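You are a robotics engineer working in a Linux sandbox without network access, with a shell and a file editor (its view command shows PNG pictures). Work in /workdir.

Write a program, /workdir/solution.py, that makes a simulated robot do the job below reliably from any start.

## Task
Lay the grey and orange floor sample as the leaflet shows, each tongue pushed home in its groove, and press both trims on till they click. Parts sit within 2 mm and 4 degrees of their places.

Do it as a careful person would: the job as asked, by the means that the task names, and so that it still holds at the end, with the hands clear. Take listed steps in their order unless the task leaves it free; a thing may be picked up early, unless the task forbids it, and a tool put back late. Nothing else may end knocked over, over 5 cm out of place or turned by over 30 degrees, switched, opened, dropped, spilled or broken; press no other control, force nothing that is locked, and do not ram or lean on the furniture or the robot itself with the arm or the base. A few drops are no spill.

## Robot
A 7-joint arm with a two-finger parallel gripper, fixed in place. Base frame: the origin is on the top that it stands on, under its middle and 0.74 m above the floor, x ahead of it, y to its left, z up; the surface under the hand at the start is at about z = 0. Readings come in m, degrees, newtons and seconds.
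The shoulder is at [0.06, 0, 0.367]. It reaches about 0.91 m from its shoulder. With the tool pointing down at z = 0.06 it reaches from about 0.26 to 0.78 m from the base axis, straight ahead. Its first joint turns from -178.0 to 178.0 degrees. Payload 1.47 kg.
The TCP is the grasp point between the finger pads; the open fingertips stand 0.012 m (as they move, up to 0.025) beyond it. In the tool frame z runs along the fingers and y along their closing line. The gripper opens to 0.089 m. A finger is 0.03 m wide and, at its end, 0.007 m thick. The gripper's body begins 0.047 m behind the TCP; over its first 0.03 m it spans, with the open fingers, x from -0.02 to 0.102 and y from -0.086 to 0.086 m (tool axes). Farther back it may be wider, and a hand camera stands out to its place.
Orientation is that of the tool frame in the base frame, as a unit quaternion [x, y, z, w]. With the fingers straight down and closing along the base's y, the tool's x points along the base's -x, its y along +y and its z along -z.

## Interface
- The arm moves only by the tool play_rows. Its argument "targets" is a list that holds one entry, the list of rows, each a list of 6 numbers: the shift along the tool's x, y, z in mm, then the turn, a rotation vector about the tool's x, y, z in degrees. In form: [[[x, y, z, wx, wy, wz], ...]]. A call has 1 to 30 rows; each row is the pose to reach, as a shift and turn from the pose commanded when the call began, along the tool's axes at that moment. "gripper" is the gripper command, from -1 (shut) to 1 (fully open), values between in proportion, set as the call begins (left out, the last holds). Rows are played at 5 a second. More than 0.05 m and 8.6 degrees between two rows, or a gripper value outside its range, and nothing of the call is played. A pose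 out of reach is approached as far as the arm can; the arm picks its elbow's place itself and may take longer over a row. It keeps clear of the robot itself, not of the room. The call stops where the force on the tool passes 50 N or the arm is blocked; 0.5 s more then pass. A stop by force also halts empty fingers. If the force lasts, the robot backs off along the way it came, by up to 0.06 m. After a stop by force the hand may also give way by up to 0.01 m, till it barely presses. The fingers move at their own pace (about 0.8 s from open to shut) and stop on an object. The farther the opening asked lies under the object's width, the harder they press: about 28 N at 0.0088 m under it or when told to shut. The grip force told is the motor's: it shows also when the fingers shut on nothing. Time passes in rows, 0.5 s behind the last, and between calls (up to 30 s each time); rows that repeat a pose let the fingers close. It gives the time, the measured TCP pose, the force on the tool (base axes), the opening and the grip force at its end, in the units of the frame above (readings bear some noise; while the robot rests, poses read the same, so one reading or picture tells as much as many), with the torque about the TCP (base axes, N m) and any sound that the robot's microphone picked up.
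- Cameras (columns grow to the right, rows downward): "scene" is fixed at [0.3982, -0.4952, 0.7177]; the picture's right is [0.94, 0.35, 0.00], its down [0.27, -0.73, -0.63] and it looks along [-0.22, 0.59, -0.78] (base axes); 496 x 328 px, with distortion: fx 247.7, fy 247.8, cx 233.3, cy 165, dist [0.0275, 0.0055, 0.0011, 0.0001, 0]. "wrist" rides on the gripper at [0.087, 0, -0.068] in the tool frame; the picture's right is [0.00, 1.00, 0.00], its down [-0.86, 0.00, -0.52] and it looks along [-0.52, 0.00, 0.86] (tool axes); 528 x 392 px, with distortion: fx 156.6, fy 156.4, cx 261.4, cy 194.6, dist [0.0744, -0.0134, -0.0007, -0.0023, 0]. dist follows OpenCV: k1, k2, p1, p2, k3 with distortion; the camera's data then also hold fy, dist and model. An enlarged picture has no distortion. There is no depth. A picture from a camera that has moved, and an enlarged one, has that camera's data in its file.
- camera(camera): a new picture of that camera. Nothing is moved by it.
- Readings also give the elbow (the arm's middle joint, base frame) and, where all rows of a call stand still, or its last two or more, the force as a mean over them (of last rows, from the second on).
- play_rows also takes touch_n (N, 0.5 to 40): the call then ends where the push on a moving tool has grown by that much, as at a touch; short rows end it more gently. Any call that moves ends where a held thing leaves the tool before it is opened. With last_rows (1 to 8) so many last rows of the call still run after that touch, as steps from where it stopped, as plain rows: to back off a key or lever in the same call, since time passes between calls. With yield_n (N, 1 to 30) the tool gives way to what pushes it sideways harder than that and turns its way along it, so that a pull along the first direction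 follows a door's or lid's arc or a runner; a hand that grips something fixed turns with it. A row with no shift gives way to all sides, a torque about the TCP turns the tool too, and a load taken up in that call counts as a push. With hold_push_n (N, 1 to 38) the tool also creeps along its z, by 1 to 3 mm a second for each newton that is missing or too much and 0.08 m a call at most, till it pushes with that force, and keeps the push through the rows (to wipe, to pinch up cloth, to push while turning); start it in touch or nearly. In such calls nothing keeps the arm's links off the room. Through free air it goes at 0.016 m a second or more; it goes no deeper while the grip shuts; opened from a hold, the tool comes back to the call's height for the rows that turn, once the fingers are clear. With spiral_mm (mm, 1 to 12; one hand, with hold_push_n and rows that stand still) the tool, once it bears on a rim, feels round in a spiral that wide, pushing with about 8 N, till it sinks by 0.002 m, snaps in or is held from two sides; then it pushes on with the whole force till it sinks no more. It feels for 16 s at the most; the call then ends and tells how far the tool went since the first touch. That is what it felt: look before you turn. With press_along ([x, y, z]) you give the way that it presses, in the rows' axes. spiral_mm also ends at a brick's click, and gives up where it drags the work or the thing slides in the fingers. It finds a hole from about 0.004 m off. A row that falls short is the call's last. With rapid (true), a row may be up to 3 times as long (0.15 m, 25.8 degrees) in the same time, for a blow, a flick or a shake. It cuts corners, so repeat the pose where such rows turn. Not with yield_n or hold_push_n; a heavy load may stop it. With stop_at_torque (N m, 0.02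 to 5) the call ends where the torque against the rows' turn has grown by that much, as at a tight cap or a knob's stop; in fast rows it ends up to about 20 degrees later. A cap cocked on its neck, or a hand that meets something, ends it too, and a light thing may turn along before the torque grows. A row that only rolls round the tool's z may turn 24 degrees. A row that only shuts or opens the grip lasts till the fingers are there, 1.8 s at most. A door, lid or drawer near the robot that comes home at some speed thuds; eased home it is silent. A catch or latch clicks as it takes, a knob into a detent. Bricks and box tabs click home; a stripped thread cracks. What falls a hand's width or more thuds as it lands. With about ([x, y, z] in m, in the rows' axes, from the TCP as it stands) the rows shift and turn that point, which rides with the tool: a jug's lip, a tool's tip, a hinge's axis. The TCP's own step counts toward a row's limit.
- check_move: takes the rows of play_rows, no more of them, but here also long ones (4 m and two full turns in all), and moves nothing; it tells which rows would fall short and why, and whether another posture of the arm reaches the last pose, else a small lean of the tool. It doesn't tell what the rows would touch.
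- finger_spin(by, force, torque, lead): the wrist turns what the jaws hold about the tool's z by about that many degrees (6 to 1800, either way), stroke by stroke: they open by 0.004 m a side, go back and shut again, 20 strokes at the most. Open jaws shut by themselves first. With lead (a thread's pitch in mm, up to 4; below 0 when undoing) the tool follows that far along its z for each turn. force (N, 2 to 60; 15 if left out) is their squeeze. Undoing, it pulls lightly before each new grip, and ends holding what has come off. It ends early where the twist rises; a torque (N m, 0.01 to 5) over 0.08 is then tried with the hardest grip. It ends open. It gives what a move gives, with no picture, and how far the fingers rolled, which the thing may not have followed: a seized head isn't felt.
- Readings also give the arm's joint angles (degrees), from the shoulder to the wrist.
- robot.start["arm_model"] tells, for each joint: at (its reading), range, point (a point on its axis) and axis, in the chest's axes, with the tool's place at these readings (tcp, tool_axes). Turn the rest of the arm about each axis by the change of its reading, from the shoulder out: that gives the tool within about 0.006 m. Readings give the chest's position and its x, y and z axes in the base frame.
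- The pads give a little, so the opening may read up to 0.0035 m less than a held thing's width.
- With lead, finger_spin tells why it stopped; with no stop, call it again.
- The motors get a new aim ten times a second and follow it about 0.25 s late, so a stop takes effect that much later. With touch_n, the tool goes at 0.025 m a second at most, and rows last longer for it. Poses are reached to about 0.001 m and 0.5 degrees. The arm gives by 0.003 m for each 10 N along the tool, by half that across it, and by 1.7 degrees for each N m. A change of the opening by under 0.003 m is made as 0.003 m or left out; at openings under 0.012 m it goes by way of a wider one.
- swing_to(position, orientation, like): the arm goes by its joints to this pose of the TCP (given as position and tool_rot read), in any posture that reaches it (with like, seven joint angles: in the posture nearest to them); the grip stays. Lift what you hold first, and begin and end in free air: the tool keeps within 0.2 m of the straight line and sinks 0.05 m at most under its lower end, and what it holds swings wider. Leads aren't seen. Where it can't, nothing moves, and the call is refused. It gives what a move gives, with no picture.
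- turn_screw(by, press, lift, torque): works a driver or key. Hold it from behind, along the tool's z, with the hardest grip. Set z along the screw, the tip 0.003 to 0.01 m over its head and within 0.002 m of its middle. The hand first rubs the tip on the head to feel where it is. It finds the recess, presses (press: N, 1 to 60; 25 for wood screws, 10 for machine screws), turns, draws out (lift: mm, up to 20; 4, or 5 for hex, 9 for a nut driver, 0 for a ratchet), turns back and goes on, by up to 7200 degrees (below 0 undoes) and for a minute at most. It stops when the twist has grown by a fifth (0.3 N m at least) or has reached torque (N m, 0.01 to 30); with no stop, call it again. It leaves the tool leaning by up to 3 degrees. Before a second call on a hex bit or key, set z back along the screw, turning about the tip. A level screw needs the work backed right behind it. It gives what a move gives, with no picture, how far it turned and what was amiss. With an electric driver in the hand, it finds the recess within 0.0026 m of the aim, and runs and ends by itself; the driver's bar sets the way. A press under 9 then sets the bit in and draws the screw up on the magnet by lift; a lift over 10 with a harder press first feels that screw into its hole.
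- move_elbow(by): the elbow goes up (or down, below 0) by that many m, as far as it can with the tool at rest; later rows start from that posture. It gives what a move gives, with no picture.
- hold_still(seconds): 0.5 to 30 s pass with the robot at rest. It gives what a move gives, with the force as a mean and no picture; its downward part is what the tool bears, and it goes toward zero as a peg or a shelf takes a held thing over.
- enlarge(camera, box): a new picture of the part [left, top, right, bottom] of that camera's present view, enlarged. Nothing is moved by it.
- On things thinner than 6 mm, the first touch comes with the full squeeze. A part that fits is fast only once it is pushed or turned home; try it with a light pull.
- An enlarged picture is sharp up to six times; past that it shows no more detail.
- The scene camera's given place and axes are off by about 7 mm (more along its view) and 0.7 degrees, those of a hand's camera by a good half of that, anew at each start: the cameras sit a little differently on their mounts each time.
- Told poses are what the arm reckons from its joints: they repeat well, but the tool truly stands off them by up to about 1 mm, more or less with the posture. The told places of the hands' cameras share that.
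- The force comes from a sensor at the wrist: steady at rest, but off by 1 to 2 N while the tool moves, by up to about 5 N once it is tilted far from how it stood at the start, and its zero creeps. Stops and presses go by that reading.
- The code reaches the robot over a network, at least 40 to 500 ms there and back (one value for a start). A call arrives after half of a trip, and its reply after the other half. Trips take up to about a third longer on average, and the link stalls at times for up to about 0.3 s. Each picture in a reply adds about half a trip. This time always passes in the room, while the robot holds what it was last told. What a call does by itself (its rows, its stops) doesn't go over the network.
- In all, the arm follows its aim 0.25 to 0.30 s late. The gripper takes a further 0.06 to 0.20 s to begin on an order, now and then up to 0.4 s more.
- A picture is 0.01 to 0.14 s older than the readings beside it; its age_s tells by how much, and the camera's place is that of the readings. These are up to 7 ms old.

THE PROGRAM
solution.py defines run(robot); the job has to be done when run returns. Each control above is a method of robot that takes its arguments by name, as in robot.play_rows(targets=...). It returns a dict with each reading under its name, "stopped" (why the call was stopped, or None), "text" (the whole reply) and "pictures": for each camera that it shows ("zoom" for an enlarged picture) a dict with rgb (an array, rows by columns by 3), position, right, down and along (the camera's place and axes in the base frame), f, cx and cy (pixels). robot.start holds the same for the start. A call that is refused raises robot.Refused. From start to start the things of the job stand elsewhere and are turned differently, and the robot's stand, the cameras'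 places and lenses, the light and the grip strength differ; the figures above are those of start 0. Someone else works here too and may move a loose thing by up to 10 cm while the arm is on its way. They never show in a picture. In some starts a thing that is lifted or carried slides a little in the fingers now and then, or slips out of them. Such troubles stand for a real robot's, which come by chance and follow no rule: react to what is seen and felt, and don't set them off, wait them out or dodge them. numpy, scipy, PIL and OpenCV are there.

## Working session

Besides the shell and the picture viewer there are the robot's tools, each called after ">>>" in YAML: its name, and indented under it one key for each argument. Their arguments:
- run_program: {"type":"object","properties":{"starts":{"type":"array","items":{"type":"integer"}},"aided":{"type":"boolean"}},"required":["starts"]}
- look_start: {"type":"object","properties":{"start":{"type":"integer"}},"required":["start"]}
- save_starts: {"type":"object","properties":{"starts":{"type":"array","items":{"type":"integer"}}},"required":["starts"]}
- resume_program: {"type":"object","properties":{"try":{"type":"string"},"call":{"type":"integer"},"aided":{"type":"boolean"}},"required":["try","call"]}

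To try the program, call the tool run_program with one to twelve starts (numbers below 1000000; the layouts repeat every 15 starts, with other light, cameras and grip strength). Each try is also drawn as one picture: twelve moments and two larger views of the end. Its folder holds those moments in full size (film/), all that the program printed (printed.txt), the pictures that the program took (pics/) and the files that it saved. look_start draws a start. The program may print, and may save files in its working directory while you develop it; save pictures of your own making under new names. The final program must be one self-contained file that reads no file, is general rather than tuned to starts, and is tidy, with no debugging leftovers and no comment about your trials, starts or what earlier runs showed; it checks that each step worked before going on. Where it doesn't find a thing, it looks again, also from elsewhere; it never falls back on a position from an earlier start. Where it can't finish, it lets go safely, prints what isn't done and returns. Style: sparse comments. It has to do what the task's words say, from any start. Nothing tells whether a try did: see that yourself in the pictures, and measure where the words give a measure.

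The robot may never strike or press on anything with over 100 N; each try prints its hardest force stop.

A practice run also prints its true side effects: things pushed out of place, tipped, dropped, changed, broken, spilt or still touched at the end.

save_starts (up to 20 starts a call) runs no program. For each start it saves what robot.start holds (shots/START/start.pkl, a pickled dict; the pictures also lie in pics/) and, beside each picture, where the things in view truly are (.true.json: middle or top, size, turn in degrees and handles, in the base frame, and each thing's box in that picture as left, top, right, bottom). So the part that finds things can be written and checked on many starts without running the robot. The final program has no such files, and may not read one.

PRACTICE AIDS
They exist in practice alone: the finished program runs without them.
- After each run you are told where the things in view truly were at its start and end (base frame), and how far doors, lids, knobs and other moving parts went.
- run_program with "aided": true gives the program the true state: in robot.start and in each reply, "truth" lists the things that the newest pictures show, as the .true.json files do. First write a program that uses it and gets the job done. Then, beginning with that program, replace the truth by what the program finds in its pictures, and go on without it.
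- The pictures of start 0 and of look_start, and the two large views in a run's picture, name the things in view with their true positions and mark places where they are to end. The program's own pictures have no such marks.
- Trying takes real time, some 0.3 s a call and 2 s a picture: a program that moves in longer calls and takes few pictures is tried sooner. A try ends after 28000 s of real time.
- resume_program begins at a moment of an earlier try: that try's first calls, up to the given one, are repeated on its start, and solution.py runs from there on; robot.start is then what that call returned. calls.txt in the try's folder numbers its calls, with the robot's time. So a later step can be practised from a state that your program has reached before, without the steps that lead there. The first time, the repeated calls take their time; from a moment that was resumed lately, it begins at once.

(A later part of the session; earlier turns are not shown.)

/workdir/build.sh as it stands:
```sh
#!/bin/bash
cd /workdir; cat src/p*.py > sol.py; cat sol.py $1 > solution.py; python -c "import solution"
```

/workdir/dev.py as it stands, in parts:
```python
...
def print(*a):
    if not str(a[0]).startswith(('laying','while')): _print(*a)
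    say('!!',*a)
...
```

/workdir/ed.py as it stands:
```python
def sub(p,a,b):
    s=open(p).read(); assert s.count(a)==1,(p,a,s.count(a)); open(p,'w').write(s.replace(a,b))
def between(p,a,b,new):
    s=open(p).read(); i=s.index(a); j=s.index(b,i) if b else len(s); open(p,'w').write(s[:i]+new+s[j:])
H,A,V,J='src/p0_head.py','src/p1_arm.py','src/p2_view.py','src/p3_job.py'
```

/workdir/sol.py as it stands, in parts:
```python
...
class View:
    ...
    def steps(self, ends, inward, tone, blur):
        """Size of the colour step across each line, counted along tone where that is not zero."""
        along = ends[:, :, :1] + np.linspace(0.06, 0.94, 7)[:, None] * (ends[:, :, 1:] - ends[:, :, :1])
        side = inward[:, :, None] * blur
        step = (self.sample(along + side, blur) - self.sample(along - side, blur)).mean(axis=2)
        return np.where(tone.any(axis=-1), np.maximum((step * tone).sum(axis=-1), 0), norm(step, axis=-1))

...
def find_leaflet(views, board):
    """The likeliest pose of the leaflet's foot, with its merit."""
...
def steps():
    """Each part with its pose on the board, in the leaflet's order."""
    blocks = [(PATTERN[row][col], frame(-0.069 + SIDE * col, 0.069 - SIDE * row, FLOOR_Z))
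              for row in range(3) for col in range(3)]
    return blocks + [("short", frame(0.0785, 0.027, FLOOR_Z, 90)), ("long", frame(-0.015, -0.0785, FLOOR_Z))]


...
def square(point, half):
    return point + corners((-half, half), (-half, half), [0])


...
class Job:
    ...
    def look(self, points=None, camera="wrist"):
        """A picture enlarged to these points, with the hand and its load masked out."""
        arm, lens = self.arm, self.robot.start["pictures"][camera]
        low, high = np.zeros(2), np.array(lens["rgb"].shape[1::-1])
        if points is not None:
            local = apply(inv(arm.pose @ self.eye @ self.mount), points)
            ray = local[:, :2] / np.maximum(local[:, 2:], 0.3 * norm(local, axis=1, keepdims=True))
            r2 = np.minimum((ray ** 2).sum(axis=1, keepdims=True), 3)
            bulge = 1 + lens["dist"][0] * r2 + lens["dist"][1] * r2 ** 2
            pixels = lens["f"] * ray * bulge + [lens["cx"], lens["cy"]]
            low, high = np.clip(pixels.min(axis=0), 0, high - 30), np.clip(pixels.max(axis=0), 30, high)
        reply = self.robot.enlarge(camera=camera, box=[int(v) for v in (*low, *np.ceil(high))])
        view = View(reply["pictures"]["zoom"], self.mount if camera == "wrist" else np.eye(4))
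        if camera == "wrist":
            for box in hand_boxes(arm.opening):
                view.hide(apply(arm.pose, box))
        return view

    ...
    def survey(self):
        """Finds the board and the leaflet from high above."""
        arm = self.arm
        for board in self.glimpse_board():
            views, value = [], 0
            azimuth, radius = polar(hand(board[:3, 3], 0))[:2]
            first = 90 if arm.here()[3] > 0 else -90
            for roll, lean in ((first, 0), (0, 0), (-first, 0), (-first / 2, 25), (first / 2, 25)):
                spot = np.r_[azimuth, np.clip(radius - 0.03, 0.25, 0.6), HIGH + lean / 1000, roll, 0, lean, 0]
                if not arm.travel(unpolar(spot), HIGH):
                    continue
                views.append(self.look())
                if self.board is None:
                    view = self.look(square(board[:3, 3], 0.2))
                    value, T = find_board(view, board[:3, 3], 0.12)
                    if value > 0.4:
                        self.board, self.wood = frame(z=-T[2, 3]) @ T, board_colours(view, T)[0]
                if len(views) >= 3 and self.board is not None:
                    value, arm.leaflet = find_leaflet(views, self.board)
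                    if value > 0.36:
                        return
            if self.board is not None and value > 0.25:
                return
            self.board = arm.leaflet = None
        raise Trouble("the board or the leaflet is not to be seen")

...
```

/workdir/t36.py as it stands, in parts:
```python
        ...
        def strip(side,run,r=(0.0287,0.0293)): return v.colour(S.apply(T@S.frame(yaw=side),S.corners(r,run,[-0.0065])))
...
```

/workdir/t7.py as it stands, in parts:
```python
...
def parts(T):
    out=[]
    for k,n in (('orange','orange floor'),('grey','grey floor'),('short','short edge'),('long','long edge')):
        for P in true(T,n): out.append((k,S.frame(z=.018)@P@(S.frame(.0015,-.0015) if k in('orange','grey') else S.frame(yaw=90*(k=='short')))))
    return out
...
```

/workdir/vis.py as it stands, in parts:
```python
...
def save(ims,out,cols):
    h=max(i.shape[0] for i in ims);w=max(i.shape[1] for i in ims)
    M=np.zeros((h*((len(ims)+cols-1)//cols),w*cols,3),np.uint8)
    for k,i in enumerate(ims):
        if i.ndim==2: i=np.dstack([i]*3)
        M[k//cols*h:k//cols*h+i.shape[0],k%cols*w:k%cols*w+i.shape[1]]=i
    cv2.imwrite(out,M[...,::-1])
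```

```bash
cd /workdir && ls runs/033_start81 && ls runs/033_start81/film | head -20 && cat runs/033_start81/printed.txt && head -c 600 runs/033_start81/calls.txt && ls runs | tail -15; ls runs/033_start81/pics | tail -5
```

```text
calls.txt
film
film.png
pics
printed.txt
solution.py
00_0s.png
01_37s.png
02_83s.png
03_107s.png
04_151s.png
05_216s.png
06_298s.png
07_413s.png
08_569s.png
09_666s.png
10_785s.png
11_891s.png
laying the orange block: stopped in row 11: the held thing left the tool; the commanded pose is now the measured one
The floor sample is laid and both trims have clicked on.
1 0.1 s enlarge
2 2.9 s enlarge
3 5.6 s check_move
4 8.0 s play_rows
5 8.2 s enlarge
6 8.3 s enlarge
7 9.0 s check_move
8 12.2 s play_rows
9 13.1 s play_rows
10 13.1 s enlarge
11 13.3 s check_move
12 16.5 s play_rows
13 17.4 s play_rows
14 17.4 s enlarge
15 19.2 s check_move
16 21.4 s play_rows
17 21.5 s enlarge
18 21.7 s check_move
19 24.0 s play_rows
20 25.4 s swing_to
21 25.5 s enlarge
22 25.8 s check_move
23 29.4 s play_rows
24 30.2 s play_rows
25 30.3 s enlarge
26 30.6 s check_move
27 32.6 s play_rows
28 33.4 s play_rows
29 33.5 s enlarge
30 33.7 s check_move
31 37.4 s play_rows
32 37.5 s032_start78
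032_start79
032_start80
033_start81
033_start82
033_start83
033_start84
033_start85
033_start86
033_start87
033_start88
033_start89
033_start90
033_start91
033_start92
731_zoom.png
732_zoom.json
732_zoom.png
733_zoom.json
733_zoom.png
```

View /workdir/runs/033_start88/film.png

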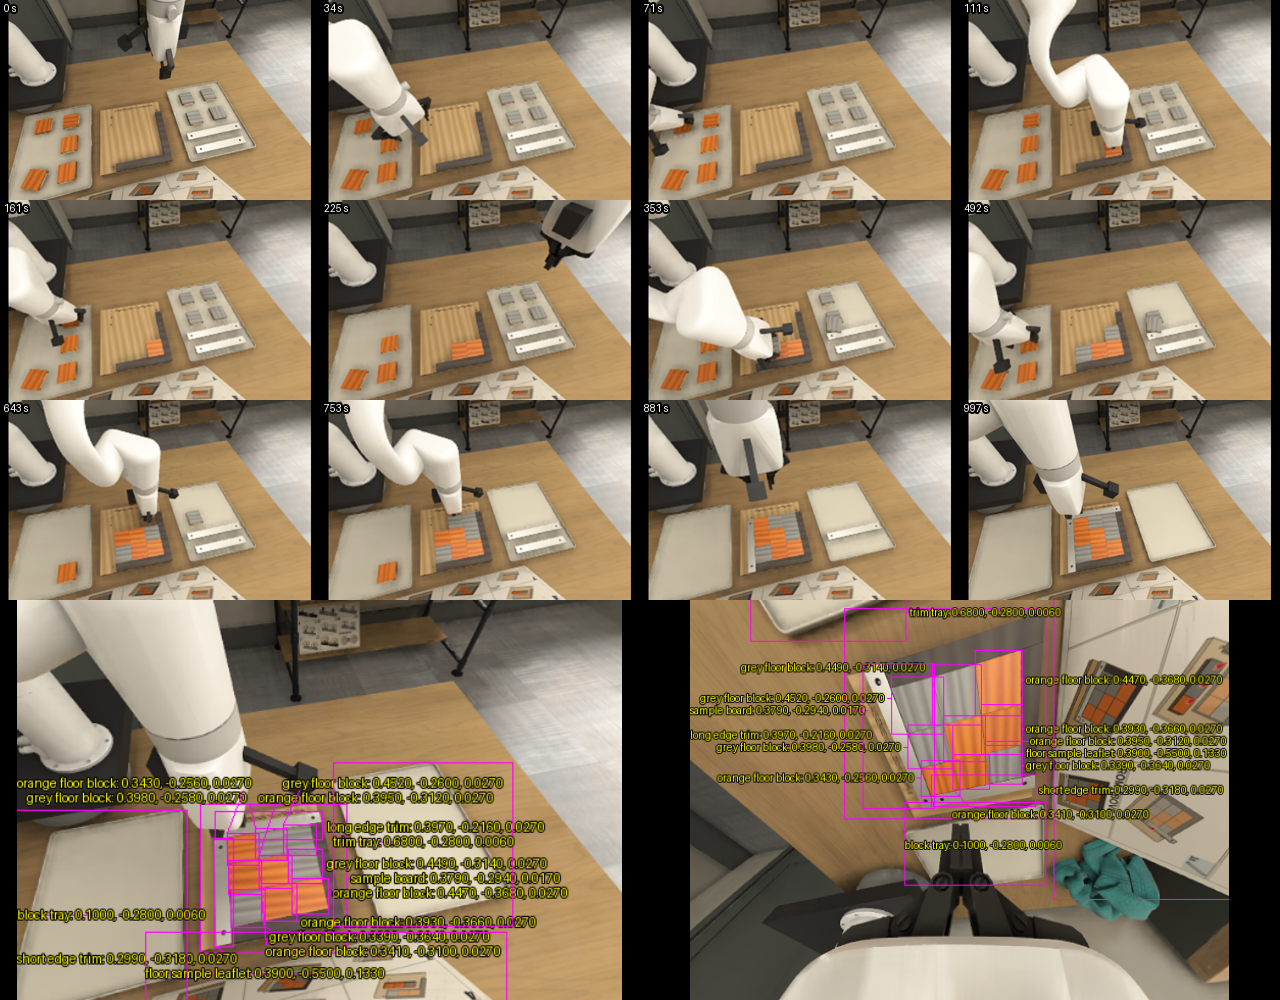

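```bash
cd /workdir && cat > meas.py <<'E'
import sys, numpy as np
from sol import steps
K={'O':'orange','G':'grey','L':'long','S':'short'}
for line in open(sys.argv[1]):
    if not line.strip(): continue
    name,b,*ps=[p.split() for p in line.split(';')]
    bx,by,ba=map(float,b); parts=[(K[p[0]],*map(float,p[1:])) for p in ps]
    best=None
    for a in np.arange(ba-.5,ba+.51,.1):
        c,s=np.cos(np.radians(a)),np.sin(np.radians(a)); errs=[];turns=[];used=set()
        for kind,P in steps():
            x,y=1000*P[:2,3]; w=np.array([bx+c*x-s*y,by+s*x+c*y])
            i=min((i for i,p in enumerate(parts) if p[0]==kind),key=lambda i:np.hypot(*(w-parts[i][1:3])))
            used.add(i); errs.append(np.hypot(*(w-parts[i][1:3])))
            per=360 if kind in('orange','grey') else 180
            turns.append(abs((parts[i][3]-a+per/2)%per-per/2))
        r=(np.sum(np.square(errs)),max(errs),max(turns),len(used))
        best=r if best is None or r<best else best
    print(name[0],'worst offset %.1f mm, worst turn %.1f deg, parts %d'%best[1:])
E
cat > end033.txt <<'E'
81;372 -345 -175;O 394 -414 -175;O 448 -410 -175;G 444 -356 -175;G 385 -306 -175;O 390 -360 -175;O 336 -365 -175;G 340 -419 -175;G 439 -302 -175;O 331 -311 -175;L 380 -265 -175;S 295 -378 -175
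82;382 -248 4;O 361 -178 4;O 307 -182 4;G 310 -236 4;G 367 -286 4;O 364 -232 4;O 418 -229 4;G 415 -175 4;G 314 -290 4;O 421 -283 4;L 372 -328 -176;S 459 -216 -176
83;339 -245 168;O 394 -330 168;O 341 -318 168;G 405 -277 168;G 364 -212 168;O 352 -265 168;O 299 -254 168;G 288 -307 168;G 417 -224 168;O 311 -201 168;L 371 -171 168;S 257 -255 168
84;391 -338 -82;O 459 -312 -82;O 452 -258 -82;G 398 -266 -82;G 352 -327 -82;O 406 -319 -82;O 413 -373 -82;G 467 -366 -82;G 345 -273 -82;O 360 -380 -82;L 311 -334 98;S 429 -413 -82
85;309 -177 -53;O 322 -78 -53;O 312 -154 -53;G 269 -187 -53;G 388 -164 -53;O 355 -121 -53;O 302 -229 -53;G 236 -144 -53;G 279 -111 -53;O 345 -197 -53;L 237 -213 127;S 378 -224 -53
86;383 -349 -173;O 462 -411 -173;O 348 -370 -173;G 456 -357 -173;G 396 -310 -173;O 402 -364 -174;O 408 -417 -173;G 354 -424 -173;G 449 -304 -173;O 342 -316 -173;L 389 -269 -173;S 308 -385 -173
87;325 279 -94;O 400 346 -94;O 396 292 -94;G 346 349 -94;G 288 299 -94;O 342 295 -94;O 339 241 -94;G 393 237 -94;G 292 353 -94;O 285 244 -94;L 247 300 -93;S 346 199 -94
88;379 -294 178;O 393 -366 178;O 447 -368 178;G 339 -364 178;G 449 -314 178;O 395 -312 177;O 341 -310 178;G 452 -260 178;G 398 -258 178;O 343 -256 178;L 397 -216 178;S 299 -318 178
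89;327 -251 88;O 254 -320 88;O 256 -266 88;G 308 -321 88;G 364 -269 88;O 310 -267 88;O 365 -215 88;G 257 -212 88;G 362 -323 88;O 311 -213 88;L 406 -268 88;S 303 -171 -92
90;398 88 48;O 334 123 48;O 298 83 48;G 338 47 48;G 415 51 48;O 374 87 48;O 451 92 48;G 370 164 48;G 379 11 48;O 410 127 48;L 447 25 -132;S 431 165 -132
91;276 337 -80;O 343 366 -80;O 334 419 -80;G 281 410 -80;G 236 348 -80;O 290 357 -80;O 299 303 -80;G 352 312 -80;G 228 401 -80;O 245 294 -80;L 196 339 -81;S 315 264 -80
92;508 10 -133;O 609 14 -133;O 572 -26 -133;G 569 51 -133;G 493 48 -133;O 532 11 -133;O 495 -28 -133;G 535 -65 -133;G 530 88 -133;O 456 9 -133;L 461 75 -133;S 474 -65 -133
E
python meas.py end033.txt
python - <<'E'
from PIL import Image
import glob
ims=[]
for s in range(81,93):
    f=sorted(glob.glob(f'/workdir/runs/033_start{s}/pics/*_zoom.png'),key=lambda p:int(p.split('/')[-1].split('_')[0]))[-12]
    ims.append(Image.open(f).convert('RGB').resize((400,330)))
W=Image.new('RGB',(1600,990))
for i,m in enumerate(ims): W.paste(m,(400*(i%4),330*(i//4)))
W.save('/workdir/v/a.png')
E
```

```text
81 worst offset 2.6 mm, worst turn 0.3 deg, parts 11
82 worst offset 3.1 mm, worst turn 0.4 deg, parts 11
83 worst offset 3.7 mm, worst turn 0.2 deg, parts 11
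84 worst offset 3.0 mm, worst turn 0.2 deg, parts 11
85 worst offset 2.7 mm, worst turn 0.4 deg, parts 11
86 worst offset 3.0 mm, worst turn 0.7 deg, parts 11
87 worst offset 3.1 mm, worst turn 0.7 deg, parts 11
88 worst offset 3.4 mm, worst turn 0.7 deg, parts 11
89 worst offset 3.0 mm, worst turn 0.3 deg, parts 11
90 worst offset 2.9 mm, worst turn 0.2 deg, parts 11
91 worst offset 3.2 mm, worst turn 0.5 deg, parts 11
92 worst offset 3.6 mm, worst turn 0.1 deg, parts 11
```

View /workdir/v/a.png

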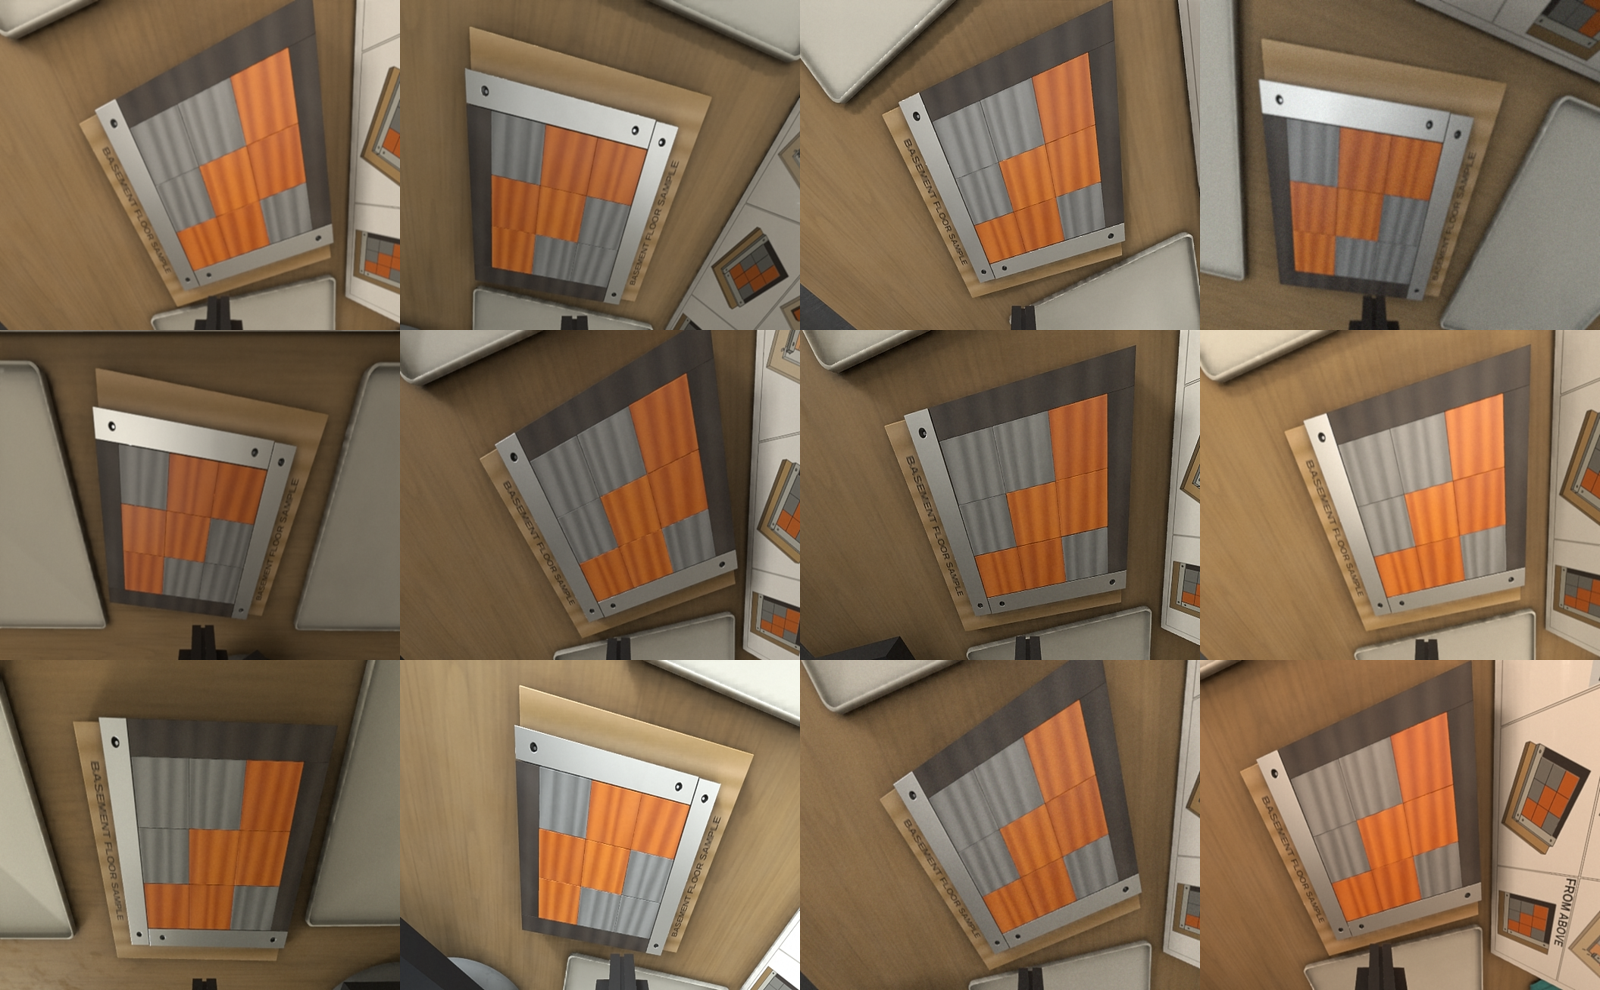

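```bash
cd /workdir && f=$(ls shots/*/pics/*scene*.true.json | head -1); python - "$f" <<'E'
import json,sys
d=json.load(open(sys.argv[1]))
for t in (d if isinstance(d,list) else d.get('things',d)):
    print({k:v for k,v in t.items() if k!='box'})
E
cat > meas.py <<'E'
import sys, numpy as np
from sol import steps
K={'O':'orange','G':'grey','L':'long','S':'short'}
OFF=np.array([-1.5,1.5])*float(sys.argv[2]); allr=[]
for line in open(sys.argv[1]):
    if not line.strip(): continue
    name,b,*ps=[p.split() for p in line.split(';')]
    bx,by,ba=map(float,b); parts=[(K[p[0]],*map(float,p[1:])) for p in ps]
    best=None
    for a in np.arange(ba-.5,ba+.51,.1):
        c,s=np.cos(np.radians(a)),np.sin(np.radians(a)); R=np.array([[c,-s],[s,c]]); res=[];turns=[];used=set()
        for kind,P in steps():
            block=kind in('orange','grey')
            w=np.array([bx,by])+R@(1000*P[:2,3]+OFF*block)
            i=min((i for i,p in enumerate(parts) if p[0]==kind),key=lambda i:np.hypot(*(w-parts[i][1:3])))
            used.add(i); res.append(R.T@(parts[i][1:3]-w))
            per=360 if block else 180
            turns.append(abs((parts[i][3]-a+per/2)%per-per/2))
        e=np.linalg.norm(res,axis=1)
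        r=((e**2).sum(),e.max(),max(turns),len(used),res)
        best=r if best is None or r[0]<best[0] else best
    allr.append(best[4])
    print(name[0],'worst offset %.1f mm, worst turn %.1f deg, parts %d'%best[1:4])
print('mean residual per part (board axes, mm)'); print(np.round(np.mean(allr,axis=0),1).T)
E
python meas.py end033.txt 0 | tail -3; python meas.py end033.txt 1
```

```text
{'name': 'sample board', 'centre': [0.398, 0.088, 0.017], 'size': [0.24, 0.24, 0.034], 'yaw': 48.0, 'tilt': 0, 'foot_top_z': [0.0, 0.034]}
{'name': 'orange floor block', 'centre': [0.241, -0.097, 0.011], 'size': [0.057, 0.057, 0.014], 'yaw': -135.0, 'tilt': 0, 'foot_top_z': [0.004, 0.018]}
{'name': 'orange floor block', 'centre': [0.168, -0.165, 0.011], 'size': [0.057, 0.057, 0.014], 'yaw': -45.0, 'tilt': 0, 'foot_top_z': [0.004, 0.018]}
{'name': 'grey floor block', 'centre': [0.651, 0.314, 0.011], 'size': [0.057, 0.057, 0.014], 'yaw': -135.0, 'tilt': 0, 'foot_top_z': [0.004, 0.018]}
{'name': 'grey floor block', 'centre': [0.58, 0.243, 0.011], 'size': [0.057, 0.057, 0.014], 'yaw': -135.0, 'tilt': 0, 'foot_top_z': [0.004, 0.018]}
{'name': 'orange floor block', 'centre': [0.304, -0.165, 0.011], 'size': [0.057, 0.057, 0.014], 'yaw': 135.0, 'tilt': 0, 'foot_top_z': [0.004, 0.018]}
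{'name': 'orange floor block', 'centre': [0.299, -0.33, 0.011], 'size': [0.057, 0.057, 0.014], 'yaw': 23.0, 'tilt': 0, 'foot_top_z': [0.004, 0.018]}
{'name': 'grey floor block', 'centre': [0.714, 0.25, 0.011], 'size': [0.057, 0.057, 0.014], 'yaw': -45.0, 'tilt': 0, 'foot_top_z': [0.004, 0.018]}
{'name': 'grey floor block', 'centre': [0.646, 0.177, 0.011], 'size': [0.057, 0.057, 0.014], 'yaw': -135.0, 'tilt': 0, 'foot_top_z': [0.004, 0.018]}
{'name': 'orange floor block', 'centre': [0.37, -0.231, 0.011], 'size': [0.057, 0.057, 0.014], 'yaw': 135.0, 'tilt': 0, 'foot_top_z': [0.004, 0.018]}
{'name': 'long edge trim', 'centre': [0.728, 0.163, 0.011], 'size': [0.21, 0.024, 0.014], 'yaw': -135.0, 'tilt': 0, 'foot_top_z': [0.004, 0.018]}
{'name': 'short edge trim', 'centre': [0.765, 0.126, 0.011], 'size': [0.024, 0.186, 0.014], 'yaw': -45.0, 'tilt': 0, 'foot_top_z': [0.004, 0.018]}
mean residual per part (board axes, mm)
[[-2.1 -1.9 -1.6 -2.  -1.9 -1.7 -2.  -2.  -1.8  0.4 -0.1]
 [ 1.9  1.8  2.1  1.8  1.8  1.9  1.8  1.6  1.9 -0.3 -0.4]]
81 worst offset 1.0 mm, worst turn 0.3 deg, parts 11
82 worst offset 1.0 mm, worst turn 0.4 deg, parts 11
83 worst offset 1.6 mm, worst turn 0.2 deg, parts 11
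84 worst offset 1.1 mm, worst turn 0.2 deg, parts 11
85 worst offset 1.0 mm, worst turn 0.4 deg, parts 11
86 worst offset 1.1 mm, worst turn 0.7 deg, parts 11
87 worst offset 1.3 mm, worst turn 0.7 deg, parts 11
88 worst offset 1.3 mm, worst turn 0.7 deg, parts 11
89 worst offset 1.0 mm, worst turn 0.3 deg, parts 11
90 worst offset 1.1 mm, worst turn 0.2 deg, parts 11
91 worst offset 1.1 mm, worst turn 0.5 deg, parts 11
92 worst offset 1.5 mm, worst turn 0.1 deg, parts 11
mean residual per part (board axes, mm)
[[-0.6 -0.4 -0.1 -0.5 -0.4 -0.2 -0.5 -0.5 -0.3  0.4 -0.1]
 [ 0.4  0.3  0.6  0.3  0.3  0.4  0.3  0.1  0.4 -0.3 -0.4]]
```

```bash
cd /workdir && cp sol.py best_sol_033.py && python - <<'E'
from ed import *
sub(J,"""            views, value = [], 0
""","""            views, leaflet_merit = [], 0
""")
sub(J,"""                    value, arm.leaflet = find_leaflet(views, self.board)
                    if value > 0.36:
                        return
            if self.board is not None and value > 0.25:
""","""                    leaflet_merit, arm.leaflet = find_leaflet(views, self.board)
                    if leaflet_merit > 0.36:
                        return
            if leaflet_merit > 0.25:
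""")
sub(J,"with the hand and its load masked out.","with the hand masked out.")
E
./build.sh && cmp sol.py solution.py; diff best_sol_033.py solution.py; awk 'length>120' solution.py | wc -l; python -c "import solution"; grep -nE "open\(|truth|pickle|imwrite|\.save" solution.py
```

```text
809c809
<         """A picture enlarged to these points, with the hand and its load masked out."""
---
>         """A picture enlarged to these points, with the hand masked out."""
879c879
<             views, value = [], 0
---
>             views, leaflet_merit = [], 0
893,894c893,894
<                     value, arm.leaflet = find_leaflet(views, self.board)
<                     if value > 0.36:
---
>                     leaflet_merit, arm.leaflet = find_leaflet(views, self.board)
>                     if leaflet_merit > 0.36:
896c896
<             if self.board is not None and value > 0.25:
---
>             if leaflet_merit > 0.25:
0
```

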